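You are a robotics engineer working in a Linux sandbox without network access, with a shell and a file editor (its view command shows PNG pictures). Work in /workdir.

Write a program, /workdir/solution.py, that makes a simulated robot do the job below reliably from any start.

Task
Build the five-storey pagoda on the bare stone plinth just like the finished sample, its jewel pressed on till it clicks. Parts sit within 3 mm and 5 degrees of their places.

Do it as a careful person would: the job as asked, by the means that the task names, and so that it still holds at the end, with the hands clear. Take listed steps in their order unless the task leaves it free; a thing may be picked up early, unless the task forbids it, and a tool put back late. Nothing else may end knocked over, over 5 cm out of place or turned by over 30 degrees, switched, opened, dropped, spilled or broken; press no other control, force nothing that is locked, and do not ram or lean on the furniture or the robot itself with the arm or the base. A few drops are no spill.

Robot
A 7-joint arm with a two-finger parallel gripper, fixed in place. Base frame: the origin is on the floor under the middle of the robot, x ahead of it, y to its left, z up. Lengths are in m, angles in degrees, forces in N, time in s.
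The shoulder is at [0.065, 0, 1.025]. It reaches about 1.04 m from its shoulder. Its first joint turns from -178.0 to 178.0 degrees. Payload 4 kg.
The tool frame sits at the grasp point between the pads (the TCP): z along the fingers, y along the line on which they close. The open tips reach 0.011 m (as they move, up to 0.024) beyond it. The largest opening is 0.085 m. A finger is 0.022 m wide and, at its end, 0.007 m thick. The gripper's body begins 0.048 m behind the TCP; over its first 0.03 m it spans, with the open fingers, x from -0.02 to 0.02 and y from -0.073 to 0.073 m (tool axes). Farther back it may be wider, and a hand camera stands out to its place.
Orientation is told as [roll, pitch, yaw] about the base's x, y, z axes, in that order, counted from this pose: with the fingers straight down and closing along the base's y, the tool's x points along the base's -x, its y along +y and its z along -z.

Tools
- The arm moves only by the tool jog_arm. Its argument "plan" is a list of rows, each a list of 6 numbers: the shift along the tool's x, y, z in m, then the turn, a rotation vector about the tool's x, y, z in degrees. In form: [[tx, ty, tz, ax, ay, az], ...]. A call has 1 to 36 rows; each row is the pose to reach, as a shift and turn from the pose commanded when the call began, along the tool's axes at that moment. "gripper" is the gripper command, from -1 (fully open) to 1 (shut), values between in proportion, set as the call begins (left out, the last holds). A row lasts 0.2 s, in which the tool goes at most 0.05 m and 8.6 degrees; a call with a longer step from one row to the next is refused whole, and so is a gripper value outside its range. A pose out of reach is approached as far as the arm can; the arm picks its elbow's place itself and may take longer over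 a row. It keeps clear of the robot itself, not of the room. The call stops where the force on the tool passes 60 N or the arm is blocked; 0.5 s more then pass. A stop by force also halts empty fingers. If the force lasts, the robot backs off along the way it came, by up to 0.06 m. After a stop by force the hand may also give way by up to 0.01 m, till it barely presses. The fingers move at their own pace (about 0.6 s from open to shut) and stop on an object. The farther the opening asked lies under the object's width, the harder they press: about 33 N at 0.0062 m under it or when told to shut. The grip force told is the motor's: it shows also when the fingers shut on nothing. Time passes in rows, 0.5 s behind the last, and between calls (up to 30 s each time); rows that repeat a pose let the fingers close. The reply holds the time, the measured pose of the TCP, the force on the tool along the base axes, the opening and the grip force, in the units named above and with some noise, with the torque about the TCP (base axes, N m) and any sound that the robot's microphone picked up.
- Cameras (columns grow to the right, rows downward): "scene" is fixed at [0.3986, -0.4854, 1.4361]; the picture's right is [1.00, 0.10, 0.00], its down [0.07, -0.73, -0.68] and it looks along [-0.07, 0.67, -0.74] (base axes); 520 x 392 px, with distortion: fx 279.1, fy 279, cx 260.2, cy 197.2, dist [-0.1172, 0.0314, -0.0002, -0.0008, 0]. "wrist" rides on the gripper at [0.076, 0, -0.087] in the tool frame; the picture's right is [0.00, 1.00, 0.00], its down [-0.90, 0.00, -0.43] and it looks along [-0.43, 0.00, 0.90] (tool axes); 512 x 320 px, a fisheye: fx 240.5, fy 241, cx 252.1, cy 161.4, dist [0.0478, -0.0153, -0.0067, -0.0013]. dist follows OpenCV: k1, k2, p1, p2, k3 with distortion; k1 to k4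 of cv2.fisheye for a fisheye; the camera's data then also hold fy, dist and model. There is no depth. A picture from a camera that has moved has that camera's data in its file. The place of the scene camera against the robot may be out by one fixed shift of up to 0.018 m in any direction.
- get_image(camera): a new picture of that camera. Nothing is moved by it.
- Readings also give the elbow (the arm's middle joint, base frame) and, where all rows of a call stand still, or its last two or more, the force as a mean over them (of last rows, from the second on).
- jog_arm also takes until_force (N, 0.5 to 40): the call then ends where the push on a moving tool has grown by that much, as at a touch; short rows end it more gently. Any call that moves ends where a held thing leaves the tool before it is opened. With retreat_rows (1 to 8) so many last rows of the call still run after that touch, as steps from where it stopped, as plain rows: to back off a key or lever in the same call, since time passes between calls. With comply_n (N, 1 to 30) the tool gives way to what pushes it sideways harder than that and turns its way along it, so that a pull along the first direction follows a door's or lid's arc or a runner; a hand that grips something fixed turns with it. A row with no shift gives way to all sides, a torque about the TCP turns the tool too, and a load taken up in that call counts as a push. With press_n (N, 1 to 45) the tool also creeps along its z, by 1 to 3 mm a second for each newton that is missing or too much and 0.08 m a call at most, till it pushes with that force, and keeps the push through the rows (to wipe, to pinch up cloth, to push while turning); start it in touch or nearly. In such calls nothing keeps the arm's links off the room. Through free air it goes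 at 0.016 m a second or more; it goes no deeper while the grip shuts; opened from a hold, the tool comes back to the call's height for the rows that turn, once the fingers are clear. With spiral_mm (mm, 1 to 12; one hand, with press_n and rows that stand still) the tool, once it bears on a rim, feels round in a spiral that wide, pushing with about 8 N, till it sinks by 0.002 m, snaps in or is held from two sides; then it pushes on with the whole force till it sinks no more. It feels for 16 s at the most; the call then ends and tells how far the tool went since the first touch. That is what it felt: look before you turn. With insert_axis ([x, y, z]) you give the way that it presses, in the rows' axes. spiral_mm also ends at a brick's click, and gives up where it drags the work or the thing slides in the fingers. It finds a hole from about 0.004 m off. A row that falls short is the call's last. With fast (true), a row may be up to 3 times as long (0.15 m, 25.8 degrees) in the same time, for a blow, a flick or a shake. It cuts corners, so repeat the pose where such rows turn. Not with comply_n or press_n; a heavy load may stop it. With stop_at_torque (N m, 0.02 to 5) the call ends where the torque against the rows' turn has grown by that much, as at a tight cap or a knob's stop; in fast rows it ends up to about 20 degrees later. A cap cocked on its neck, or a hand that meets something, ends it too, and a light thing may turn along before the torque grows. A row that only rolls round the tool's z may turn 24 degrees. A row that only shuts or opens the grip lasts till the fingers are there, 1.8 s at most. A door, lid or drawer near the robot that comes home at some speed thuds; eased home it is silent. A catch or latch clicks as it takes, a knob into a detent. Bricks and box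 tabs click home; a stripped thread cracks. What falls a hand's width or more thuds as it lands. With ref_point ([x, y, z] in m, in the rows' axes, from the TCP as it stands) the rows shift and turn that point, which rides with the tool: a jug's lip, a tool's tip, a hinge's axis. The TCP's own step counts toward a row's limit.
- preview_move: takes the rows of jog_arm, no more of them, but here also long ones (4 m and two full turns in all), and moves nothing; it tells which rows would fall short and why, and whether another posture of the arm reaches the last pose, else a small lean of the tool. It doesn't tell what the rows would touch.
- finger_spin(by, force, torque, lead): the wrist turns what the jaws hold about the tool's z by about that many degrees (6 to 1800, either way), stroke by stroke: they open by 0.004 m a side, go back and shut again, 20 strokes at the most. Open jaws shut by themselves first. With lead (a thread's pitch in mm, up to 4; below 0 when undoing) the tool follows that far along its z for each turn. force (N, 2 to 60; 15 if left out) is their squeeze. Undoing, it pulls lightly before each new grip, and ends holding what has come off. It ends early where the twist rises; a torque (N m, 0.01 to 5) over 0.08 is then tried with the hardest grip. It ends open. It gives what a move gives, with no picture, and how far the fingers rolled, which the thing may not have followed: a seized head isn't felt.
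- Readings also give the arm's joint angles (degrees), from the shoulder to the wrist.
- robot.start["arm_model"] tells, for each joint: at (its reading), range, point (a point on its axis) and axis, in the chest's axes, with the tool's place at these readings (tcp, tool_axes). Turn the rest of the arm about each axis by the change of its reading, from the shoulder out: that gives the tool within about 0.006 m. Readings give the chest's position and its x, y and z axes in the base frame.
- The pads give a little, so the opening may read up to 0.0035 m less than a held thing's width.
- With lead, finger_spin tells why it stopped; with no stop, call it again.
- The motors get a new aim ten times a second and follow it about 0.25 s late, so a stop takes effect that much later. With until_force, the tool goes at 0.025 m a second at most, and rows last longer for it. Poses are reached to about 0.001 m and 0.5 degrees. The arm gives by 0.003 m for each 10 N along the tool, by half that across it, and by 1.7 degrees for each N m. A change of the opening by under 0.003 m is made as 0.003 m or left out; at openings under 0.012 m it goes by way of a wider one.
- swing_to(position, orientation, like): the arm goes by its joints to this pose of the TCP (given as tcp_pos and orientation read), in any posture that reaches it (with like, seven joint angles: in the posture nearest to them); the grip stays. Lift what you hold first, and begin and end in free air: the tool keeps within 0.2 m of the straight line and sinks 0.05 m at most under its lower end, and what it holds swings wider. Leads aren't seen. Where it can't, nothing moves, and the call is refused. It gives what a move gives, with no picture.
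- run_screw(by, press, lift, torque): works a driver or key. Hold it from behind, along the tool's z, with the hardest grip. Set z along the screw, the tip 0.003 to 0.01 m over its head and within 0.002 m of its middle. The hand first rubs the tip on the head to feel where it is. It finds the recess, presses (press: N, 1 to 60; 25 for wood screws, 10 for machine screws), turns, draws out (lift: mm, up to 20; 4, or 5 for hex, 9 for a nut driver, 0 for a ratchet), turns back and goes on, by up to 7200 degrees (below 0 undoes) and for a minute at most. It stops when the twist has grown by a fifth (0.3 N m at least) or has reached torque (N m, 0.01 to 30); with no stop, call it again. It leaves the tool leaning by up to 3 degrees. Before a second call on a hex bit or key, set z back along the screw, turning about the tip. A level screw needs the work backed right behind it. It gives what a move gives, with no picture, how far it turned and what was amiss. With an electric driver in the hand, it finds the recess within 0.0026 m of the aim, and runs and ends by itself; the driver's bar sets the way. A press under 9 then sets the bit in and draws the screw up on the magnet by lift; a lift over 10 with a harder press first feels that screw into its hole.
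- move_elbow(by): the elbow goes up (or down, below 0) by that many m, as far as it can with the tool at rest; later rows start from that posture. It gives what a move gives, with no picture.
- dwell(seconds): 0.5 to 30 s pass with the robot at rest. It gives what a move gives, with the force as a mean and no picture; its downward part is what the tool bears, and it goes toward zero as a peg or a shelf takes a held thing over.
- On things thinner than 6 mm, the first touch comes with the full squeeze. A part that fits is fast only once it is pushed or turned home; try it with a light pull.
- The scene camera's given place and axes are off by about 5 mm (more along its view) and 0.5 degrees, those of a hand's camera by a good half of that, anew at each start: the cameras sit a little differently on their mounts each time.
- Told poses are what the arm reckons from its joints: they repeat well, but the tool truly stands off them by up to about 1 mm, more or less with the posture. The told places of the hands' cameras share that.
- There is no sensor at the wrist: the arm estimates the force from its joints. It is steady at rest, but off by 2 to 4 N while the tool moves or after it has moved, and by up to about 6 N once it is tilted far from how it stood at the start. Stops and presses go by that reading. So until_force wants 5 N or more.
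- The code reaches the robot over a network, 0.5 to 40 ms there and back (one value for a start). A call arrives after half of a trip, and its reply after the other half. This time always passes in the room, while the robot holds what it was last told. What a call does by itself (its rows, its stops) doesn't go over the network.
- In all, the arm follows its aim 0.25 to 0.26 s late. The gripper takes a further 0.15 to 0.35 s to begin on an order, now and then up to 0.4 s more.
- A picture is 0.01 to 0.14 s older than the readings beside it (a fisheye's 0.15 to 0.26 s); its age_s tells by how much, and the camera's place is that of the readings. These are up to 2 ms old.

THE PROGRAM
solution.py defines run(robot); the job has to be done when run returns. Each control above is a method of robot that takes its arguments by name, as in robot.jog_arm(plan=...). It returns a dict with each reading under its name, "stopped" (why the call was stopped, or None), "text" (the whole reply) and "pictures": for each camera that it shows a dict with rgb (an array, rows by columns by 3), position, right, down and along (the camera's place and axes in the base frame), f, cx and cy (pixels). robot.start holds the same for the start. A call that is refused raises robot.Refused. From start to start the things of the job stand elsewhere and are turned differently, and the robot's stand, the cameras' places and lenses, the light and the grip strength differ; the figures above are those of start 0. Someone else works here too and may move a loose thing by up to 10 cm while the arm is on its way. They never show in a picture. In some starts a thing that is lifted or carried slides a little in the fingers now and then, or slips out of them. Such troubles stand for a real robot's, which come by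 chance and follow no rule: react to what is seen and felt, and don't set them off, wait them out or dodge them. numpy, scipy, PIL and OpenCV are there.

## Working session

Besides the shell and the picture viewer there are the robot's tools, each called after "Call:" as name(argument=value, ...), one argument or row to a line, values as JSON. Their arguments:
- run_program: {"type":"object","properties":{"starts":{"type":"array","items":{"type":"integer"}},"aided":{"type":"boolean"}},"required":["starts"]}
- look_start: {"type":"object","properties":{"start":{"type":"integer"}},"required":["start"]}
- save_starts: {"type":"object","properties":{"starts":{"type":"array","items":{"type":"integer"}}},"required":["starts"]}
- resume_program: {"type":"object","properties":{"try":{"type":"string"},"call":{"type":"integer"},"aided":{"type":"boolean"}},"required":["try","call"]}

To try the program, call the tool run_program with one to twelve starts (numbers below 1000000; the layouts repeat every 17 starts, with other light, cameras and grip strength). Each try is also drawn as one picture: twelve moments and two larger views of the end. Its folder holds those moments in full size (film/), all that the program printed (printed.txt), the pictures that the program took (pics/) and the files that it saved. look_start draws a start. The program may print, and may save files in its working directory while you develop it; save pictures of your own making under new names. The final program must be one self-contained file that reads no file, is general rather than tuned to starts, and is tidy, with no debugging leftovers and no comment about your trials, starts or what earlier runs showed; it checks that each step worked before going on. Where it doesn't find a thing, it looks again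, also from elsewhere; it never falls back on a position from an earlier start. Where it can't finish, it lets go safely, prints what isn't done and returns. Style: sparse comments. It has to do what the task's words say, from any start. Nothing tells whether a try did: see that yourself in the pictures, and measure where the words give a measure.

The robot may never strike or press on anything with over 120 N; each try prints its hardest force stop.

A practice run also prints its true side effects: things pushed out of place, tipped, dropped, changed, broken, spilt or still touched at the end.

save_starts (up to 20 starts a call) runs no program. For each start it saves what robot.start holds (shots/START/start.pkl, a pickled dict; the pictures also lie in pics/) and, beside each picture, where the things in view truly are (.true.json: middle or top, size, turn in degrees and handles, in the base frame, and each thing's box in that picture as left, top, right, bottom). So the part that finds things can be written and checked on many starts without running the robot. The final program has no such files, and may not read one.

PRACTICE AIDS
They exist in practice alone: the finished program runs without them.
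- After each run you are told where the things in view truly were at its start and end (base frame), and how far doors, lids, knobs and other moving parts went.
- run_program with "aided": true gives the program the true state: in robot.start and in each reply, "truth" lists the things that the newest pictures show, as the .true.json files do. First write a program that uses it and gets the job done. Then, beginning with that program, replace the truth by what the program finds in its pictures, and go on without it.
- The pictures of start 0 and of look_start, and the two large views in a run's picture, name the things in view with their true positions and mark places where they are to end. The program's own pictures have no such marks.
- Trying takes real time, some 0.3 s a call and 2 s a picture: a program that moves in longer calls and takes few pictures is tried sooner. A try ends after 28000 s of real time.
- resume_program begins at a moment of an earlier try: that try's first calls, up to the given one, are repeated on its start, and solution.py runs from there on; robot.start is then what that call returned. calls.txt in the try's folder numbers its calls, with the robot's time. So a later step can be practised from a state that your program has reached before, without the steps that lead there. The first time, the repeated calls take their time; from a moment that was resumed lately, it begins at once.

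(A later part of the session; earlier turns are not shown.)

```bash
cd /workdir; ls dev runs | head -100; wc -l dev/p*.py; cat dev/p7_job.py
```

```text
dev:
base0.py
build.py
crop.py
dbg.py
ed.py
ex1.py
ex2.py
ex3.py
ex4.py
ex5.py
ex6.py
ex7.py
fake.py
geo.pkl
geo.py
lib.py
mont.py
p1_kit.py
p2_vision.py
p3a_hand.py
p3b_arm.py
p4_space.py
p5_find.py
p6_bench.py
p7_job.py
pics.py
resume.py
sim.py
simbatch.sh
t1.py
t2.py
t_fallen.py
t_over.py
t_recheck.py
t_survey.py
t_turn.py
tri.py
vis0.py
x_recover.py

runs:
002_start1
003_start0
004_start0
005_start0
006_start11
006_start12
006_start5
007_start0
007_start1
007_start2
007_start3
007_start4
007_start5
007_start6
007_start7
007_start8
008_start10
008_start13
008_start14
008_start15
008_start16
008_start9
009_start0
010_start0
011_start0
012_start0
013_start0
014_start0
015_start0
016_start0
017_start0
018_start0
019_start0
020_start0
021_start1
021_start2
021_start3
022_start1
022_start2
022_start3
023_start2
023_start4
023_start5
023_start6
023_start7
023_start8
024_start8
025_start10
025_start11
025_start12
025_start13
025_start14
025_start15
025_start16
025_start2
025_start9
026_start17
026_start18
  169 dev/p1_kit.py
  279 dev/p2_vision.py
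   29 dev/p3a_hand.py
  162 dev/p3b_arm.py
  123 dev/p4_space.py
  217 dev/p5_find.py
  207 dev/p6_bench.py
  464 dev/p7_job.py
    9 dev/pics.py
 1659 total
# ---------------------------------------------------------------- building

def grip_at(part, T, facing, tilt):
    """The tool pose that holds a part with the lowest corner of the pads at its floor."""
    tool = hand_at([0, 0, 0], facing, tilt)
    behind = max(4, 11 - 12 * np.sin(np.radians(tilt))) * MM
    corner = T[:3, 3] + UP * part.floor - heading(facing) * behind
    return shifted(tool, corner + tool[:3, 0] * 11 * MM - tool[:3, 2] * tip_reach(part.grip))


def grip_facings(part, T):
    return yaw_of(T) + part.grip_turn + np.arange(0, 360, 90 if part.square else 15)


def turning_grip(part, T, width, facing, tilt, end_tilt):
    """The deepest grip that clears the table at both tilts, and the TCP's height over it at the second."""
    tool, end = hand_at([0, 0, 0], facing, tilt), hand_at([0, 0, 0], facing, end_tilt)
    corners = apply(tool, np.array([(x * MM, 0, tip_reach(width)) for x in (-11, 11)]))
    vertices = np.concatenate([solid for _, solid in posed(part, T)])
    ups = UP, apply(tool @ np.linalg.inv(end), UP)
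    heights = [1.8 * MM - (corners @ up).min() for up in ups]
    levels = [(vertices @ up).min() + height for up, height in zip(ups, heights)]
    middle = apply(T, UP * part.height / 2)
    return shifted(tool, np.linalg.solve([*ups, tool[:3, 1]], [*levels, middle @ tool[:3, 1]])), heights[1]


class Builder(Bench):
    HOVER = 0.078

    def __init__(self, robot):
        super().__init__(robot)
        self.setbacks = Counter()   # for each height of the tower
        self.flame_turns = 0

    def angle_cost(self, facings, T):
        """The hand faces outward. After setbacks it comes from a side, so that it sees things in another light."""
        side = (0, 0, 70, -70)[self.setbacks[len(self.built)] % 4]
        return np.abs(wrap(facings - azimuth(T[:3, 3]) - side)) / (50 if side else 150)

    def seat(self):
        """Where the next part belongs, and how far it has to be lowered over the top of the tower."""
        below = self.built[-1]
        position = apply(self.poses[below], UP * below.rise)
        top = max(solid[:, 2].max() for solid in self.solids(self.built))
        return upright(position, yaw_of(self.poses[PLINTH])), top - position[2]

    def plan_grip(self, part):
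        """The tilt, the facings on the table and on the tower, and the opening that suit both ends best."""
        seat, depth = self.seat()
        ends = (self.poses[part], self.space([part]), self.HOVER), (seat, self.space([part, *self.built]), depth + 0.02)
        plans = []
        for tilt, spare in product(range(0, 57, 7), (0.02, 0.01)):
            spheres, total, facings = hand_spheres(part.grip + spare), tilt / 20 + 0.01 / spare, []
            for T, space, rise in ends:
                options = grip_facings(part, T)
                tools = [grip_at(part, T, facing, tilt) for facing in options]
                costs = sum(space.cost([shifted(tool, UP * rise * share) for tool in tools], spheres) for share in (0, 1))
                costs += self.angle_cost(options, T)
                total += costs.min()
                facings.append(options[costs.argmin()])
            plans.append((total, tilt, *facings, part.grip + spare))
        print("  plan", np.array(min(plans)))  # DBG
        if min(plans)[0] > 250:
            raise Trouble(f"the hand cannot get at the {part.name}")
        return min(plans)[1:]

    def lost(self, part, why):
        self.hint = self.poses.pop(part)[:3, 3]
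        return Setback(f"the {part.name} {why}")

    def recheck(self, part, view, shift, least):
        """Refines a loose part's pose, or strikes it off if its outline and colour together score too little."""
        found = fit_on_table([view], part, self.poses[part], shift, (2 + shift, 3, 2))
        if found.quality < 0.6:
            wider = fit_on_table([view], part, self.poses[part], 2 * shift, (4 * shift, 3 * shift, 2 * shift, 3, 2))
            found = wider if wider.quality > found.quality + 0.1 else found
        filled = filled_share(view, part, found.pose, self.solids(other for other in KIT if other is not part))
        print("  fit", show(footing(part, found.pose)), "%.2f %.2f" % (found.quality, filled), found.sought)  # DBG
        if found.quality + filled < least or found.quality < 0.25:
            raise self.lost(part, "is not where it was")
        if found.quality > 0.4:
            self.poses[part] = found.pose

    def take(self, part, grip, width, opening):
        """Shuts the fingers on a loose part. The grip is the tool's pose in the part's frame."""
        arm = self.arm

        def above(height):
            return shifted(self.poses[part] @ grip, UP * height)

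        self.go(above(self.HOVER))
        view = self.look()
        self.recheck(part, view, 4, 1.3)
        self.forget_moved(view)
        self.check_surroundings(part, view)
        self.handled.add(part)
        arm.grip(opening)
        self.move([stance_of(above(self.HOVER - 0.012))])
        if arm.feel(above(0.008), 8, 0.005) or arm.feel(above(0), 8, 0.003) and (arm.tool - above(0))[2, 3] > 0.002:
            raise self.lost(part, "has something in the fingers' way")
        report(arm, "down", above(0))  # DBG
        self.recheck(part, self.look(), 2, 0.8)
        arm.grip(0)
        report(arm, "shut")  # DBG
        if abs(arm.opening - width) > 0.003:
            raise self.lost(part, "was not gripped")
        tool, T = arm.tool, self.poses.pop(part)
        hold = np.linalg.inv(grip)
        hold[:3, 3] = apply(np.linalg.inv(tool), T[:3, 3]) * [1, 0, 1]
        self.load = Load(part, width, tool, hold)

    def pick(self, part):
        """Takes an upright part off the table and gives the yaw that it is to be placed with."""
        tilt, facing, place_facing, opening = self.plan_grip(part)
        T = self.poses[part]
        self.take(part, np.linalg.inv(T) @ grip_at(part, T, facing, tilt), part.grip, opening)
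        load, tool = self.load, self.arm.tool
        sight = fit([self.look()], part.layers, tool @ load.hold, spread(1, 1, 1, 1, 1, 0.5), (4, 2.5, 2))
        load.sight, load.quality = np.linalg.inv(tool) @ sight.pose, sight.quality
        print("  sight", show(np.linalg.inv(load.hold) @ load.sight), "%.2f" % sight.quality, sight.sought)  # DBG
        self.move([stance_of(shifted(tool, UP * 0.03))], 0.012)
        return place_facing - facing + yaw_of(T)

    def free_stances(self, part):
        """Stances over the bare mat near a part, and what speaks against each."""
        space, places = self.space([part]), self.ground.cells[::6, ::6].reshape(-1, 3) * [1, 1, 0] + UP * self.table
        places = places[(space.clutter(places, part.half + 0.01) == 0) & (np.linalg.norm(places - SHOULDER, axis=1) < 0.78)]
        if not len(places):
            raise Trouble(f"there is no room to stand the {part.name} up")
        costs = 4 * np.linalg.norm(places - self.poses[part][:3, 3], axis=1) + 3 * space.clutter(places, part.half + 0.035)
        best, swings = np.argsort(costs)[:70], range(-105, 106, 15)
        stances = [(*place, 0, 0, azimuth(place) + swing) for place in places[best] for swing in swings]
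        return np.array(stances), np.repeat(costs[best], len(swings))

    def plan_turn(self, part):
        """The width, and the tool poses that take a fallen part and set it down a quarter turn nearer to upright.

        Where there is no room for that, they only move it to where it can be turned next time."""
        T, space = self.poses[part], self.space([part])
        lean, (ends, wishes) = lean_of(T), self.free_stances(part)
        full_turn = lean if lean < 115 else lean - 90
        plans = []
        for aside, tilt in product(range(0, 360, 90), (-25, -15, -5, 10, 25, 40, 60, 70)):
            facing, way = yaw_of(footing(part, T)) + aside, -1 if aside == 180 and on_side(T) else 1
            by_its_ends = aside % 180 and on_side(T)
            if by_its_ends and lean > 115:
                continue
            width = part.height if by_its_ends else 2 * part.half
            spheres = hand_spheres(min(width + 0.014, FULL_OPENING))
            for turn, wish in [(0, 20)] if by_its_ends else [(full_turn, 0), (full_turn - 12, 0.7), (0, 12)]:
                grip, height = turning_grip(part, T, width, facing, tilt, tilt + way * (turn or 60))
                wish += space.cost([grip, shifted(grip, UP * self.HOVER)], spheres).sum() + max(-tilt, 0) / 12
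                wish += self.angle_cost(facing, T)
                if not -30 < tilt + way * turn < 76 or wish > 100:
                    continue
                stances = ends + [0, 0, height if turn else grip[2, 3] - self.table, 0, tilt + way * turn, 0]
                costs = space.cost(tools_of(stances), spheres) + wishes + wish
                if not turn:
                    costs += space.cost(tools_of(stances - [0, 0, 0, 0, tilt + 15, aside]), spheres)
                plans.append((costs.min(), width, grip, tools_of(stances)[costs.argmin()]))
        plans = [plan for plan in plans if plan[0] < 100]
        if not plans:
            raise Trouble(f"the hand cannot get at the fallen {part.name}")
        print("  turn plan %.1f" % min(plan[0] for plan in plans), [stance_of(tool) for tool in min(plans, key=lambda plan: plan[0])[2:]])  # DBG
        return min(plans, key=lambda plan: plan[0])[1:]

    def stand_up(self, part):
        width, grip, end = self.plan_turn(part)
        self.take(part, np.linalg.inv(self.poses[part]) @ grip, width, width + 0.014)
        self.move([stance_of(shifted(self.arm.tool, UP * 0.04))], 0.012)
        self.set_down(end)
        self.free_hand()

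    def check_hold(self):
        """Looks at the part in the fingers, allows for a slide, and gives the view."""
        load, tool = self.load, self.arm.tool
        part = load.part
        self.check_grip()
        view = self.look()
        pads = upright(apply(tool @ load.hold, UP * (part.floor + 0.006)), stance_of(tool)[5])
        layers = posed(part, np.linalg.inv(pads) @ tool @ load.sight)
        fits = []
        for drop in np.r_[0, np.arange(0.003, part.height - part.floor, 0.003)]:
            fits.append(fit([view], layers, shifted(pads, -UP * drop), spread(0.03, 0.3, 2, 0.03, 1, 0.03), (4, 2.5, 2)))
            if fits[-1].quality > 0.85 * load.quality:
                break
        best = max(fits, key=lambda found: found.quality)
        slide = (pads - best.pose)[2, 3]
        print("  hold slide %.1f lean %.1f" % (slide * 1000, lean_of(best.pose)), "%.2f/%.2f" % (best.quality, load.quality), len(fits), self.arm.opening)  # DBG
        if not -0.0025 < slide < 0.001 and best.quality > 0.6 * load.quality:
            lower = np.linalg.inv(tool) @ shifted(tool, -UP * slide)
            load.hold, load.sight = lower @ load.hold, lower @ load.sight
        if best.quality < 0.5 * load.quality and part.height > 0.02 and part.kind != "roof" or lean_of(best.pose) > 4:
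            raise Setback(f"the {part.name} turned in the fingers")
        return view

    def measure_top(self, views, shift=3):
        """Refines the pose of the tower's top (one part, or the mast with what is on it), if it is seen."""
        start = min(len(self.built) - 1, KIT.index(MAST))
        top = self.built[start:]
        base = self.poses[top[0]]
        layers = [layer for part in top for layer in posed(part, np.linalg.inv(base) @ self.poses[part])]
        beneath = self.layers(self.built[max(0, start - 4):start])
        sigma = spread(shift, shift, 0.5, 0.5, 0.5, 0.01) if top[0] is MAST else slack(top[0], shift, shift, 1)
        found = fit(views, layers, base, sigma, (2 * shift, 4, 2.5, 2), beneath)
        print("  top", show(found.pose), "%.2f" % found.quality, found.sought, "was", show(base))  # DBG
        if found.quality < 0.4:
            return False
        for part in top:
            self.poses[part] = found.pose @ np.linalg.inv(base) @ self.poses[part]
        return True

    def top_is_there(self, views, shift=3):
        """Whether the last part shows in its place. One on the mast has to show by its own outline."""
        if not self.measure_top(views, shift):
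            return False
        top = self.built[-1]
        if top.kind not in ("bead", "jewel"):
            return True
        T, beneath = self.poses[top], self.layers(self.built[-8:-1])
        own = max((fit(views, top.layers, upright(T[:3, 3], yaw_of(T) + turn), slack(top, 1, 8, 1), (3, 2.5, 2), beneath)
                   for turn in range(0, 90 if top.square else 1, 15)), key=lambda found: found.quality)
        print("  own", show(own.pose), "%.2f" % own.quality, own.sought)  # DBG
        self.poses[top] = upright(T[:3, 3], yaw_of(own.pose))
        return own.quality > 0.3

    def sight_tower(self, part, tool):
        """Brings the part beside the tower, over the bare mat, and checks both from there."""
        space, facing, here = self.space(), stance_of(tool)[5], self.arm.tool[:3, 3]
        options = list(product(range(70, 291, 20), np.arange(0.05, 0.12, 0.015), (0, 0.03)))
        tools = np.array([shifted(tool, heading(facing + side) * (part.half + gap) + UP * rise) for side, gap, rise in options])
        wishes = [2 * (abs(side - 180) < 25) + 12 * gap + 20 * rise for side, gap, rise in options]
        costs = (space.cost(tools, self.spheres(), 0.03) + 3 * space.clutter(tools[:, :3, 3], 1.1 * part.half)
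                 + 8 * np.linalg.norm((tools[:, :3, 3] - here)[:, :2], axis=1) + wishes)
        print("  station", options[costs.argmin()], "%.1f" % costs.min())  # DBG
        self.go(tools[costs.argmin()])
        view = self.check_hold()
        view.load = [solid for _, solid in posed(part, self.arm.tool @ self.load.hold)]
        before = self.poses[self.built[-1]]
        if not self.measure_top([view]):
            self.tower_in_doubt = True
            raise Setback("the top of the tower was not seen in its place")
        if np.linalg.norm((self.poses[self.built[-1]] - before)[:2, 3]) > 0.0025:
            self.tower_views = []
        self.tower_views.append(view)
        self.measure_top(self.tower_views)

    def check_tower(self):
        """Looks down at the part that has just been let go. The slim spire needs a look from both sides."""
        self.tower_views = [] if MAST in self.built else [self.look()]
        self.tower_in_doubt = not (self.tower_views and self.top_is_there(self.tower_views))

    def lower(self, target):
        """Feels down to a pose, going where the chamfers lead. Gives the height that is left."""
        arm, aim = self.arm, target
        arm.clicked = False
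        for force in (6, 10, 14):
            arm.feel(shifted(aim, -UP * 0.004), force, 0.002)
            report(arm, "in", target)  # DBG
            left = arm.tool[2, 3] - target[2, 3]
            if left < (0.003 if self.load.part is JEWEL else 0.002) or arm.clicked or arm.dropped:
                break
            aim = shifted(arm.tool, -UP * left)
        return left

    def centre(self):
        """Eases the seated part toward the plinth's axis, so that the play of the joints does not add up."""
        tool = self.arm.tool
        off_axis = (self.poses[PLINTH] - tool @ self.load.hold)[:3, 3] * [1, 1, 0]
        print("  off axis", off_axis * 1000)  # DBG
        if np.linalg.norm(off_axis) > 0.6 * MM:
            centred = shifted(tool, unit(off_axis) * min(np.linalg.norm(off_axis), 2 * MM))
            self.move([stance_of(shifted(end, UP * 1.5 * MM)) for end in (tool, centred)], MM)
            self.lower(centred)

    def place(self, part, yaw):
        arm = self.arm
        quarter = yaw - yaw_of(self.poses[PLINTH])

        def tool_for(seat):
            return upright(seat[:3, 3], yaw_of(seat) + quarter) @ np.linalg.inv(self.load.hold)

        for _ in range(3):
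            seat, depth = self.seat()
            self.sight_tower(part, shifted(tool_for(seat), UP * (depth + 0.02)))
            seat, depth = self.seat()
            if MAST in self.built:
                seat[:2, 3] = apply(self.poses[MAST], UP * MAST.height)[:2]
            target = tool_for(seat)
            self.move([stance_of(shifted(target, UP * (depth + 0.018)))])
            self.move([stance_of(shifted(target, UP * (depth + 0.007)))], 0.005)
            report(arm, "entry", shifted(target, UP * (depth + 0.007)))  # DBG
            left = self.lower(target)
            self.check_grip()
            if part is JEWEL and left < 0.004:
                arm.press((9, 12, 15))
                break
            if left < 0.0028 or arm.clicked:
                break
            arm.follow([stance_of(shifted(arm.tool, UP * (depth + 0.015)))], 0.01)
        else:
            raise Setback(f"the {part.name} did not go on")
        if MAST not in self.built:
            self.centre()
        self.count_as_built()
        self.leave_tower(part.grip + 0.016, max(depth, part.height) + 0.025)

    def leave_tower(self, opening, rise):
        arm = self.arm
        arm.grip(opening)
        arm.follow([stance_of(shifted(arm.tool, UP * rise))], 0.012)
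        arm.grip(FULL_OPENING)
        self.check_tower()

    def count_as_built(self):
        """Takes the load for the tower's new top, till a look shows otherwise."""
        part, T = self.load.part, self.arm.tool @ self.load.hold
        self.poses[part] = upright(self.seat()[0][:3, 3], yaw_of(T))
        self.built.append(part)
        self.load, self.tower_in_doubt = None, True

    def approach_top(self, tools, opening):
        """Goes over the easiest of these poses at the tower's top, and gives it."""
        costs = self.space(self.built).cost([shifted(tool, UP * 0.02) for tool in tools], hand_spheres(opening))
        wishes = [angle_between(tool[:3, 2], -UP) / 16 for tool in tools]
        tool = tools[np.argmin(costs + wishes)]
        self.go(shifted(tool, UP * 0.04))
        self.arm.grip(opening)
        return tool

    def flame_skew(self):
        return wrap(yaw_of(self.poses[FLAME]) - yaw_of(self.poses[PLINTH]), 90)

    def turn_flame(self):
        """Takes hold of the flame ornament where it sits, and turns its fins square with the tower."""
        arm, T, opening = self.arm, self.poses[FLAME], FLAME.grip + 0.016
        self.flame_turns += 1
        grips = [grip_at(FLAME, T, facing, tilt) for facing in grip_facings(FLAME, T) for tilt in range(0, 43, 7)]
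        tool = self.approach_top(grips, opening)
        arm.feel(tool, 8, 0.003)
        if (arm.tool - tool)[2, 3] < 0.002:
            arm.grip(0)
            squared = upright(T[:3, 3] + UP * MM, yaw_of(T) - self.flame_skew())
            arm.follow([stance_of(squared @ np.linalg.inv(T) @ tool)], turn=3)
        self.leave_tower(opening, 0.05)

    def press_jewel(self):
        """Presses with the shut fingers on a jewel that sits on the mast but has not clicked."""
        arm, peak = self.arm, apply(self.poses[JEWEL], UP * JEWEL.height)
        tips = frame([0, 0, -tip_reach(0)])
        tool = self.approach_top([hand_at(peak, azimuth(peak), tilt) @ tips for tilt in range(0, 50, 4)], 0)
        if arm.feel(shifted(tool, -UP * 0.009), 6, 0.001):
            arm.press((9, 13, 18, 24, 31, 40))
        self.leave_tower(0, 0.03)
        if not arm.clicked:
            raise Setback("the jewel did not click")

    def inspect_tower(self):
        """Looks at the tower's top from both sides. A top part that is gone is struck off."""
        top = self.built[-1]
        place = apply(self.poses[top], UP * top.height)
        self.tower_views = views = [self.look_at(place, 0.05, turn, 0) for turn in (-50, 50)]
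        self.tower_in_doubt = False
        if self.top_is_there(views, shift=5):
            return
        self.built.pop()
        if self.built and not self.measure_top(views):
            self.built.append(top)
            raise Trouble("the tower is not as it was built")
        raise self.lost(top, "is not in its place")

    def set_down(self, tool):
        """Sets the held part on the table, with the tool at about this pose, and lets go."""
        arm = self.arm
        self.go(shifted(tool, UP * 0.045))
        arm.feel(shifted(tool, -UP * 0.004), 6, 0.003)
        report(arm, "set down", tool)  # DBG
        self.hint, self.load = np.r_[arm.tool[:2, 3], self.table], None

    def free_hand(self):
        """Puts back what is still held, opens the fingers and lifts them clear."""
        arm = self.arm
        for _ in range(3):
            if self.holding():
                with suppress(Setback):
                    self.set_down(self.load.origin)
        if self.holding():
            arm.feel(shifted(arm.tool, UP * (self.table - arm.tool[2, 3])), 6, 0.005)
        if self.load is not None:
            off_seat = (arm.tool @ self.load.hold - self.seat()[0])[:2, 3]
            if np.linalg.norm(off_seat) < 0.015:
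                self.count_as_built()
            self.hint, self.load = np.r_[arm.tool[:2, 3], self.table], None
        if arm.reading["gripper_force"] > 5:
            arm.grip(arm.opening + 0.016)
        arm.follow([stance_of(shifted(arm.tool, UP * max(0.02, self.table + 0.125 - arm.tool[2, 3])))], 0.015)
        arm.grip(FULL_OPENING)

    def next_step(self):
        if not self.surveyed:
            self.survey()
            for part, T in self.poses.items():  # DBG
                print("   ", part.name, show(T))  # DBG
        elif self.tower_in_doubt:
            self.inspect_tower()
        elif self.built[-1:] == [FLAME] and abs(self.flame_skew()) > 2.5 and self.flame_turns < 3:
            self.turn_flame()
        elif JEWEL in self.built:
            self.press_jewel()
        else:
            for part in KIT[len(self.built):]:
                self.search(part)
            self.built = self.built or [PLINTH]
            part = KIT[len(self.built)]
            self.robot.snapshot(self)  # DBG
            print("==", part.name, self.arm.reading["t"])  # DBG
            if lean_of(self.poses[part]) > 45:
                self.stand_up(part)
                raise Setback(f"the {part.name} had fallen over")
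            self.place(part, self.pick(part))

    def still_to_do(self):
        jobs = [f"put on the {part.name}" for part in KIT[max(len(self.built), 1):]]
        return jobs + ["press the jewel home"] * (not self.arm.clicked) + ["check the tower's top"] * self.tower_in_doubt

    def build(self):
        while self.still_to_do():
            try:
                self.next_step()
            except (Setback, self.robot.Refused) as setback:
                self.setbacks[len(self.built)] += 1
                if self.setbacks[len(self.built)] > 12:
                    raise Trouble(setback) from None
                print(f"Trying again: {setback}.")
                self.free_hand()
                if self.arm.tangled:
                    self.withdraw()

    def withdraw(self):
        """Takes the hand up and back toward the robot, and sets the wrist right."""
        facing = azimuth(self.arm.tool[:3, 3])
        rest = hand_at(SHOULDER + heading(facing) * 0.4 + UP * 0.16, facing, 25)
        if self.ground is not None:
            with suppress(Setback):
                self.go(rest)
        if self.arm.tangled and self.arm.tool[2, 3] > self.table + 0.4:
            self.arm.unwind(rest)


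def run(robot):
    robot = Recorder(robot)  # DBG
    builder = Builder(robot)
    try:
        builder.build()
    except (Trouble, robot.Refused) as trouble:
        print(f"Stopped: {trouble}.")
    except Exception:  # DBG
        import traceback; print("E" + traceback.format_exc())  # DBG
    with suppress(robot.Refused):
        builder.free_hand()
        builder.withdraw()
    left = builder.still_to_do()
    print("Not done: " + ", ".join(left) + "." if left else "The pagoda is built and its jewel has clicked home.")
    robot.save(builder)  # DBG
```

```bash
cd /workdir; cat dev/p1_kit.py dev/p3a_hand.py dev/p3b_arm.py dev/p4_space.py
```

```text
"""Builds the five-storey pagoda on its plinth, part by part, guided by the wrist camera."""
from collections import Counter
from contextlib import suppress
from dataclasses import dataclass
from functools import cached_property
from itertools import product

import cv2
import numpy as np
from scipy import ndimage
from scipy.optimize import linear_sum_assignment
from scipy.sparse.csgraph import dijkstra
from scipy.spatial.transform import Rotation

MM = 1e-3
UP = np.array([0.0, 0.0, 1.0])
TABLE_GUESS = 0.73


class Trouble(Exception):
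    """The job cannot go on."""


class Setback(Exception):
    """A step went wrong and can be tried again."""


# ---------------------------------------------------------------- frames

def frame(position, rotation=np.eye(3)):
    T = np.eye(4)
    T[:3, :3], T[:3, 3] = rotation, position
    return T


def upright(position, yaw):
    cos, sin, _ = heading(yaw)
    return frame(position, [[cos, -sin, 0], [sin, cos, 0], [0, 0, 1]])


def apply(T, points):
    return points @ T[:3, :3].T + T[:3, 3]


def nudge(step):
    return frame(step[:3], Rotation.from_rotvec(step[3:]).as_matrix())


def yaw_of(T):
    return np.degrees(np.arctan2(T[1, 0], T[0, 0]))


def lean_of(T):
    return np.degrees(np.arccos(np.clip(T[2, 2], -1, 1)))


def on_side(T):
    return 45 < lean_of(T) < 165


def wrap(angle, period=360):
    return (angle + period / 2) % period - period / 2


def heading(angle):
    return np.array([np.cos(np.radians(angle)), np.sin(np.radians(angle)), 0.0])


def spread(x, y, z, roll, pitch, yaw):
    """Standard deviations of a pose, from mm and degrees."""
    return np.r_[np.array([x, y, z]) * MM, np.radians([roll, pitch, yaw])]


# ---------------------------------------------------------------- the kit

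def block(*rings):
    corners = (1, 1), (-1, 1), (-1, -1), (1, -1)
    return np.array([(x * w / 2, y * w / 2, z) for w, z in rings for x, y in corners]) * MM


def turned(*rings):
    return np.array([heading(a) * w / 2 + UP * z for w, z in rings for a in range(0, 360, 12)]) * MM


def fin(yaw):
    profile = (10.2, 0), (11, 9.5), (3, 15.5)
    plate = [(s * r, t, z) for r, z in profile for s in (1, -1) for t in (0.8, -0.8)]
    return apply(upright([0, 0, 0], yaw), np.array(plate) * MM)


def tenon(width, bottom, top):
    return "wood", block((width, bottom), (width, top - 2), (width - 4, top))


@dataclass(eq=False)
class Part:
    """Sizes are in mm. Layers are convex solids, from the bottom up, in m."""
    kind: str
    name: str
    layers: list
    rise: float     # where the next part comes to rest
    grip: float     # width between the pads
    floor: float    # how low the finger tips go
    square: bool = True
    grip_turn: float = 0

    def __post_init__(self):
        points = np.concatenate([v for _, v in self.layers])
        self.height = points[:, 2].max()
        self.radius = np.hypot(points[:, 0], points[:, 1]).max()
        self.half = np.abs(points[:, :2]).max()
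        self.rise, self.grip, self.floor = self.rise * MM, self.grip * MM, self.floor * MM

    def fallen(self):
        """The poses, other than upright, in which it can come to rest on a table."""
        leans = {"storey": [90, 180], "foot": [90, 180], "bead": [90, 180], "mast": [98], "jewel": [90]}.get(self.kind, [])
        if self.kind in ("storey", "foot") and self.half < 0.021:   # propped up on its peg
            (_, body), (_, peg) = self.layers
            leans.append(180 - np.degrees(np.arctan2(peg[:, 2] - body[:, 2].max(), self.half - peg[:, 0]).max()))
        poses = []
        for lean in leans:
            turn = Rotation.from_euler("y", lean, degrees=True).as_matrix()
            low = min((vertices @ turn[2]).min() for _, vertices in self.layers)
            T = frame([-turn[0, 2] * self.height / 2, 0, -low], turn)
            poses += [T @ upright([0, 0, 0], roll) for roll in ((0, 30, 60) if self.grip_turn and lean == 90 else (0,))]
        return poses


def make_kit():
    kit = [Part("plinth", "plinth", [("stone", block((124, 0), (124, 10), (104, 20))), tenon(40, 20, 32)], 20, 0, 0)]
    sizes = zip(("largest", "large", "medium", "small", "smallest"), (55, 50, 45, 40, 35), (32, 24, 24, 24, 24),
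                (38, 33, 28, 24, 20), (104, 95, 86, 77, 68), (35, 30, 26, 22, 18))
    for size, width, height, peg, eaves, ridge in sizes:
        walls = "red", block((width, 0), (width, height))
        tiles = "slate", block((width, 0), (eaves, 4), (eaves, 9), (ridge + 8, 17))
        kit.append(Part("storey", size + " storey", [walls, tenon(peg, height, height + 6)], height, width, 5))
        kit.append(Part("roof", size + " roof", [tiles, tenon(ridge, 17, 29)], 17, ridge, 18.7))
    foot = [("gold", block((25.5, 0), (25.7, 15.6))), ("gold", turned((10, 16), (10, 22), (8, 23)))]
    mast = [("gold", turned((23.5, 0), (23.2, 6.6), (20, 10.5), (12, 13.5))),
            ("gold", turned((5.3, 13.5), (5.3, 68.5), (3, 71.3)))]
    collar = [("green", turned((18.5, 0), (22, 3), (22, 10)))]
    sleeve = [("gold", turned((19.4, 0), (15.2, 24.8)))]
    flame = [("gold", turned((14, 0), (9.5, 3))), ("gold", turned((9.5, 3), (9.5, 16))),
             ("gold", fin(0)), ("gold", fin(90))]
    jewel = [("gold", turned((12.5, 0), (15.2, 5), (15.9, 9), (14.3, 12), (7, 16), (0.5, 19)))]
    return kit + [Part("foot", "spire foot", foot, 16, 26, 3),
                  Part("mast", "mast", mast, 14, 6, 19, square=False),
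                  Part("bead", "lotus collar", collar, 10, 22, 1.8, square=False),
                  Part("bead", "nine-ring sleeve", sleeve, 25, 19, 1.8, square=False),
                  Part("bead", "flame ornament", flame, 17, 20.5, 1.8, grip_turn=56),
                  Part("jewel", "jewel", jewel, 19, 16, 1.8, square=False)]


KIT = make_kit()
PLINTH, MAST, FLAME, JEWEL = KIT[0], KIT[12], KIT[15], KIT[16]


def posed(part, T):
    layers = [(material, apply(T, vertices)) for material, vertices in part.layers]
    return layers if lean_of(T) < 45 else layers[::-1]


def footing(part, T):
    """An upright frame under the middle of a part, turned with it."""
    vertices = np.concatenate([solid for _, solid in posed(part, T)])
    along = T[:, 2] if on_side(T) else T[:, 0]
    return upright([*apply(T, UP * part.height / 2)[:2], vertices[:, 2].min()], np.degrees(np.arctan2(along[1], along[0])))


# ---------------------------------------------------------------- the hand

FINGERS_DOWN = np.diag([-1.0, 1.0, -1.0])
FULL_OPENING = 0.085


def tip_reach(opening):
    """How far the tips stand beyond the TCP: the fingers swing on links."""
    link = 0.05715
    return 0.024 - link * (1 - np.sqrt(1 - (opening / 2 / link - 0.103) ** 2))


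def hand_solids(tool, opening):
    """Convex solids around the fingers, their links and the palm."""
    half, tip = opening / 2 / MM, tip_reach(opening) / MM
    solids = [[(x, y, z) for x in (-39, 39) for y in (-45, 45) for z in (-73, -66)]]
    for side in (1, -1):
        for rings in (((12, half - 0.7, half + 8.5, tip + 1), (12, half - 0.7, half + 10, tip - 40)),
                      ((15, half + 5, half + 18, tip - 32), (21, half + 3, half + 33, tip - 56)),
                      ((21, half - 3, half + 33, tip - 45), (21, 4, half / 2 + 50, -66))):
            solids.append([(s * x, side * y, z) for x, y0, y1, z in rings for s in (1, -1) for y in (y0, y1)])
    return [apply(tool, np.array(solid, float) * MM) for solid in solids]


def tool_frame(reading):
    turn = Rotation.from_euler("xyz", reading["orientation"], degrees=True).as_matrix()
    return frame(reading["tcp_pos"], turn @ FINGERS_DOWN)


def hand_spheres(opening):
    """Rows of x, y, z, radius in the tool frame: fingers, links, palm, wrist and camera."""
    half, tip = opening / 2 / MM, tip_reach(opening) / MM
    spheres = [(0, 0, -z, 48) for z in (110, 145, 185, 225, 265, 310)] + [(72, 0, -105, 34)]
    for side in (1, -1):
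        spheres += [(x, side * (half + 4), tip - z, 4.5) for x in (-7, 7) for z in (5, 15, 28)]
        spheres += [(0, side * (half + 16), tip - 50, 20), (0, side * (half / 2 + 28), -62, 24)]
    return np.array(spheres) * MM


# ---------------------------------------------------------------- the arm

SHOULDER = np.array([0.063, 0.0, 1.025])
UPPER_ARM, FOREARM, WRIST = 0.4208, 0.3143, 0.3095


def unit(vectors):
    return vectors / (np.linalg.norm(vectors, axis=-1, keepdims=True) + 1e-12)


def angle_between(a, b):
    return np.degrees(np.arccos(np.clip((unit(a) * unit(b)).sum(axis=-1), -1, 1)))


def azimuth(points):
    return np.degrees(np.arctan2(points[..., 1], points[..., 0] - SHOULDER[0]))


def hand_at(position, facing, tilt):
    """A tool pose. The camera stands out toward `facing`, and the fingers tilt that way."""
    return tools_of(np.r_[position, 0, tilt, facing][None])[0]


def tools_of(stances):
    tools = np.tile(np.eye(4), (len(stances), 1, 1))
    turns = Rotation.from_euler("xyz", stances[:, 3:] - [0, 0, 180], degrees=True)
    tools[:, :3, :3], tools[:, :3, 3] = turns.as_matrix() @ FINGERS_DOWN, stances[:, :3]
    return tools


def stance_of(tool):
    """Position, roll, tilt and facing; the facing is wound so that the last joint stays in its range."""
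    roll, tilt, yaw = Rotation.from_matrix(tool[:3, :3] @ FINGERS_DOWN).as_euler("xyz", degrees=True)
    outward = azimuth(tool[:3, 3])
    return np.r_[tool[:3, 3], roll, tilt, outward + wrap(yaw + 180 - outward)]


def shifted(T, shift):
    return frame(shift) @ T


def steps_between(start, end, step, turn):
    return max(np.linalg.norm(end[:3] - start[:3]) / step, np.linalg.norm(end[3:] - start[3:]) / turn)


def between(stances, step, turn):
    """Evenly spaced stances along straight legs, without the first."""
    legs = [np.linspace(a, b, int(steps_between(a, b, step, turn)) + 2)[1:] for a, b in zip(stances, stances[1:])]
    return np.concatenate(legs)


def posture(tools):
    """Wrists, elbows, and the ease of each pose: 1 is easy, below 0 out of reach. The elbow leans with the hand."""
    fingers = tools[:, :3, 2]
    wrist = tools[:, :3, 3] - WRIST * fingers
    span, out = np.linalg.norm(wrist - SHOULDER, axis=1), unit(wrist - SHOULDER)
    along = np.minimum((UPPER_ARM ** 2 - FOREARM ** 2 + span ** 2) / (2 * span), UPPER_ARM)[:, None]
    aside = unit(np.cross(np.cross(fingers, out), out))
    elbow = SHOULDER + out * along + aside * np.sqrt(UPPER_ARM ** 2 - along ** 2)
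    bend = angle_between(fingers, out) - angle_between(wrist - elbow, out)
    roll = np.abs(wrap(np.degrees(np.arctan2(tools[:, 1, 0], tools[:, 0, 0])) - azimuth(wrist)))
    margins = ((0.724 - span) / 0.04, (span - 0.28) / 0.05, (110 - bend) / 12, (bend - 4) / 20,
               (150 - roll) / 50, (aside[:, 2] - 0.1) / 0.4)
    return wrist, elbow, np.minimum(np.min(margins, axis=0), 1)


class Arm:
    def __init__(self, robot):
        self.robot, self.reading = robot, robot.start
        self.dropped = False    # whether a thing has left the fingers since they last shut or opened
        self.clicked = False

    @property
    def tool(self):
        return tool_frame(self.reading)

    @property
    def opening(self):
        return float(np.clip(self.reading["opening"], 0, FULL_OPENING))

    @property
    def tangled(self):
        """Whether the wrist has flipped over."""
        *_, twist, bend, _ = self.reading["joint angles"]
        return bend < 0 or abs(twist) > 120

    def jog(self, tools, **options):
        """Runs one row for each pose and tells why the call stopped early, if it did."""
        steps = np.linalg.inv(self.tool) @ np.array(tools)
        turns = Rotation.from_matrix(steps[:, :3, :3]).as_rotvec(degrees=True)
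        self.reading = self.robot.jog_arm(plan=np.c_[steps[:, :3, 3], turns].tolist(), **options)
        self.dropped |= "left the tool" in (self.reading["stopped"] or "")
        self.clicked |= any(sound in str(self.reading.get("heard")) for sound in ("snap", "click"))
        return self.reading["stopped"]

    def grip(self, opening):
        self.jog([self.tool] * 4, gripper=1 - 2 * min(opening, FULL_OPENING) / FULL_OPENING)
        self.dropped = False

    def follow(self, stances, step=0.03, turn=6.5):
        """Goes along straight legs, slowing at the end. Tells whether it got there."""
        path = between([stance_of(self.tool), *stances], step, turn)
        before = path[-2] if len(path) > 1 else stance_of(self.tool)
        slowing = [path[-1] + (before - path[-1]) * share for share in (0.4, 0.1, 0, 0)]
        path = np.concatenate([path[:-1], slowing])
        for rows in np.array_split(path, len(path) // 26 + 1):
            stopped = self.jog(tools_of(between([stance_of(self.tool), *rows], 0.04, 8)))
            if stopped or steps_between(stance_of(self.tool), rows[-1], 0.02, 8) > 1:
                return False
        return steps_between(stance_of(self.tool), path[-1], 0.006, 3) < 1

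    def sweep(self, tool):
        """Goes round the shoulder to a pose at the same height and distance."""
        here, there = stance_of(self.tool), stance_of(tool)
        arc = np.linspace(here, there, 8)[1:]
        radius = np.linalg.norm((there[:3] - SHOULDER)[:2])
        arc[:, :2] = SHOULDER[:2] + unit(arc[:, :2] - SHOULDER[:2]) * radius
        self.follow(arc)

    def unwind(self, tool):
        """Goes to a pose in free air and takes the posture with the elbow up."""
        *position, roll, tilt, facing = stance_of(tool).tolist()
        try:
            self.reading = self.robot.swing_to(position=position, orientation=[roll, tilt, wrap(facing - 180)],
                                               like=[facing, 10, 0, 100, 0, 55, 0])
        except self.robot.Refused:
            self.follow([stance_of(tool)])

    def feel(self, tool, force, step):
        """Goes straight to a pose, or till it is stopped twice at one place. Tells whether it was."""
        stop = None
        for _ in range(10):
            path = between([stance_of(self.tool), stance_of(tool)], step, 3)
            if not self.jog(tools_of(path[:36]), until_force=force):
                if len(path) <= 36:
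                    return False
            elif self.dropped or self.clicked or stop is not None and np.linalg.norm(self.tool[:3, 3] - stop) < 1.2 * MM:
                break
            else:
                stop = self.tool[:3, 3]
        return True

    def press(self, forces):
        """Pushes straight down from a touch, harder each time, till something clicks."""
        touch = self.tool
        for force in forces:
            if not self.clicked and not self.dropped and (touch - self.tool)[2, 3] < 0.003:
                path = between([stance_of(self.tool), stance_of(shifted(touch, -UP * (0.003 + 0.0003 * force)))], 0.0007, 3)
                self.jog(tools_of(path[:36]), until_force=force)
                report(self, "press %d" % force, touch)  # DBG


# ---------------------------------------------------------------- free space

def load_spheres(part, hold):
    """Spheres in the tool frame around the underside and the top of a part that is held at `hold`."""
    radius = max(part.half / 4, 6 * MM)
    marks = np.linspace(-1, 1, 5 if part.half > 0.02 else 2) * (part.half - radius / 2)
    centres = np.array([(x, y, radius) for x in marks for y in marks] + [(0, 0, part.height - radius)])
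    return np.c_[apply(hold, centres), np.full(len(centres), radius)]


class Space:
    """What the arm has to keep clear of: parts, tall things on the table, and the scene camera."""

    def __init__(self, table, floor, ground, overhead, placed):
        self.table, self.floor, self.ground, self.overhead = table, floor, ground, overhead
        boxes = [(9, 9, 1, 0, 0, 0, 0)]
        for part, T in placed:
            base = footing(part, T)
            for _, vertices in posed(part, np.linalg.inv(base) @ T):
                low, high = vertices.min(axis=0), vertices.max(axis=0)
                boxes.append((*apply(base, (low + high) / 2)[:2], *base[:2, 0], *(high - low)[:2] / 2, base[2, 3] + high[2]))
        self.boxes = np.array(boxes, np.float32).T

    def beside(self, points):
        """The squared level distances of points from each box."""
        x, y, cos, sin, half_x, half_y, _ = self.boxes
        dx, dy = points[..., :1] - x, points[..., 1:2] - y
        return (np.maximum(np.abs(dx * cos + dy * sin) - half_x, 0) ** 2
                + np.maximum(np.abs(dy * cos - dx * sin) - half_y, 0) ** 2)

    def clutter(self, points, radius):
        """0 over bare mat with room for a part of this radius, up to 1 over other things, 2 off the table."""
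        scatter = 0.012 + 0.08 * np.maximum(points[..., 2] - self.table, 0)
        room = np.minimum(np.sqrt(self.beside(points).min(axis=-1)), self.ground.lookup(self.ground.room, points))
        overhang = radius / 2 + 2 * scatter - self.ground.inset(points)
        return np.clip((radius + scatter - room) / (2 * scatter), 0, 1) + np.clip(overhang / 0.025, 0, 2)

    def lane(self, start, goal, radius):
        """Places between two stances that lead over the bare mat as far as possible."""
        cells = self.ground.cells[::4, ::4].reshape(-1, 3)
        detour = sum(np.linalg.norm(cells[:, :2] - end[:2], axis=1) for end in (start, goal))
        usable = ((self.ground.inset(cells) > 0.02) & (self.ground.lookup(self.ground.room, cells) > 0.07)
                  & (detour < np.linalg.norm((goal - start)[:2]) + 0.15))
        nodes = np.r_[[start[:3], goal[:3]], cells[usable]] * [1, 1, 0]
        lengths = np.linalg.norm(nodes[:, None] - nodes, axis=-1)
        clutter = self.clutter(nodes, radius)
        weights = lengths * (1 + 3 * (clutter[:, None] + clutter)) * np.where(lengths < 0.046, 1, 100)
        previous = dijkstra(weights + 1e-9, indices=1, return_predecessors=True)[1]
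        path = [0]
        while path[-1] != 1:
            path.append(previous[path[-1]])
        return cv2.approxPolyDP(np.float32(nodes[path, None, :2]), 0.007, False)[:, 0]

    def gaps(self, tools, spheres):
        """The least distance from anything, for each tool pose."""
        wrist, elbow, _ = posture(tools)
        forearm = wrist[:, None] + (elbow - wrist)[:, None] * np.linspace(0.2, 1, 5)[:, None]
        centres = np.concatenate([spheres[:, :3] @ tools[:, :3, :3].transpose(0, 2, 1) + tools[:, None, :3, 3],
                                  forearm], axis=1).astype(np.float32)
        gap = np.sqrt((self.beside(centres) + np.maximum(centres[..., 2:] - self.boxes[6], 0) ** 2).min(axis=-1))
        gap = np.minimum(gap, self.ground.distance(centres, self.table))
        gap = np.minimum(gap, np.linalg.norm(centres - self.overhead, axis=-1) - 0.06)
        radii = np.r_[spheres[:, 3], [0.06] * 5]
        return (np.minimum(gap, centres[..., 2] - self.floor + 0.014 * (radii < 0.015)) - radii).min(axis=1)

    def cost(self, tools, spheres, margin=0.015):
        """For each pose: 0 if it is easy and clear, over 100 if it is out of reach or touches something."""
        tools = np.array(tools)
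        gap, ease = self.gaps(tools, spheres), posture(tools)[2]
        return (4 * np.maximum(1 - gap / margin, 0) ** 2 + 100 * (gap < 0)
                + 2 * (1 - ease) ** 2 + 300 * (ease < 0))

    def ways(self, start, goal, lane):
        """Ways between two stances: straight, over the top, drawn toward the robot, or along a lane."""
        def inward(stance, pull, height):
            return np.r_[stance[:2] - heading(azimuth(stance))[:2] * pull, max(stance[2], height), stance[3:]]

        yield [start, goal]
        for height in self.table + np.array([0.04, 0.07, 0.09, 0.11, 0.15, 0.2, 0.26, 0.32, 0.38, 0.42]):
            for pulls in ((0, 0), (0, 0.07), (0.07, 0), (0.07, 0.07), (0, 0.14), (0.14, 0), (0.14, 0.14), (0.22, 0.22)):
                first, last = inward(start, pulls[0], height), inward(goal, pulls[1], height)
                yield [start, first, last, goal]
                if max(start[4], goal[4]) > 30:
                    steep = [np.r_[end[:4], min(end[4], 10), end[5]] for end in (first, last)]
                    yield [start, first, *steep, last, goal]
                if abs(first[2] - last[2]) > 0.03:
                    low, high = (first, last) if first[2] < last[2] else (last, first)
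                    yield [start, first, np.r_[low[:2], high[2], low[3:]], last, goal]
            if lane is not None:
                run = np.r_[0, np.cumsum(np.linalg.norm(np.diff(lane, axis=0), axis=1) + 1e-6)]
                level = max(height, min(start[2], goal[2]))
                for turned_by in (1, 0.5):
                    angles = start[3:] + np.outer(np.minimum(run / run[-1] / turned_by, 1), (goal - start)[3:])
                    yield [start, *np.c_[lane, np.full(len(lane), level), angles], goal]

    def route(self, start, goal, spheres, load_radius=None):
        """The corners of a short, clear way between two stances. A load goes low and over the bare mat."""
        def effort(way):
            length = sum(steps_between(a, b, 0.1, 60) for a, b in zip(way, way[1:]))
            if load_radius is None:
                return length
            path = between(way, 0.02, 12)
            return length + (0.6 * self.clutter(path, load_radius) + path[:, 2] - self.table).sum()

        ways = list(self.ways(start, goal, None if load_radius is None else self.lane(start, goal, load_radius)))
        efforts = [effort(way) for way in ways]
        ends = self.cost(tools_of(np.array([start, goal])), spheres, 0.03)
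        best, least = None, min(efforts) + 70
        for k in np.argsort(efforts):
            if efforts[k] > least:
                break
            path = between(ways[k], 0.012, 6)
            near = [np.exp(-(np.linalg.norm(path[:, :3] - end[:3], axis=1) / 0.04) ** 4) for end in (start, goal)]
            costs = np.maximum(self.cost(tools_of(path), spheres, 0.03) - ends @ near, 0)
            total = efforts[k] + costs.max() + 0.2 * costs.sum()
            if total < least:
                best, least = ways[k], total
        if best is None:
            raise Setback("no clear way for the arm")
        if load_radius is not None: print("   carry", len(best), "z %.3f" % (best[1][2] - self.table), "clutter %.1f/%d" % (self.clutter(between(best, 0.02, 12), load_radius).sum(), len(between(best, 0.02, 12))))  # DBG
        return best[1:]
```

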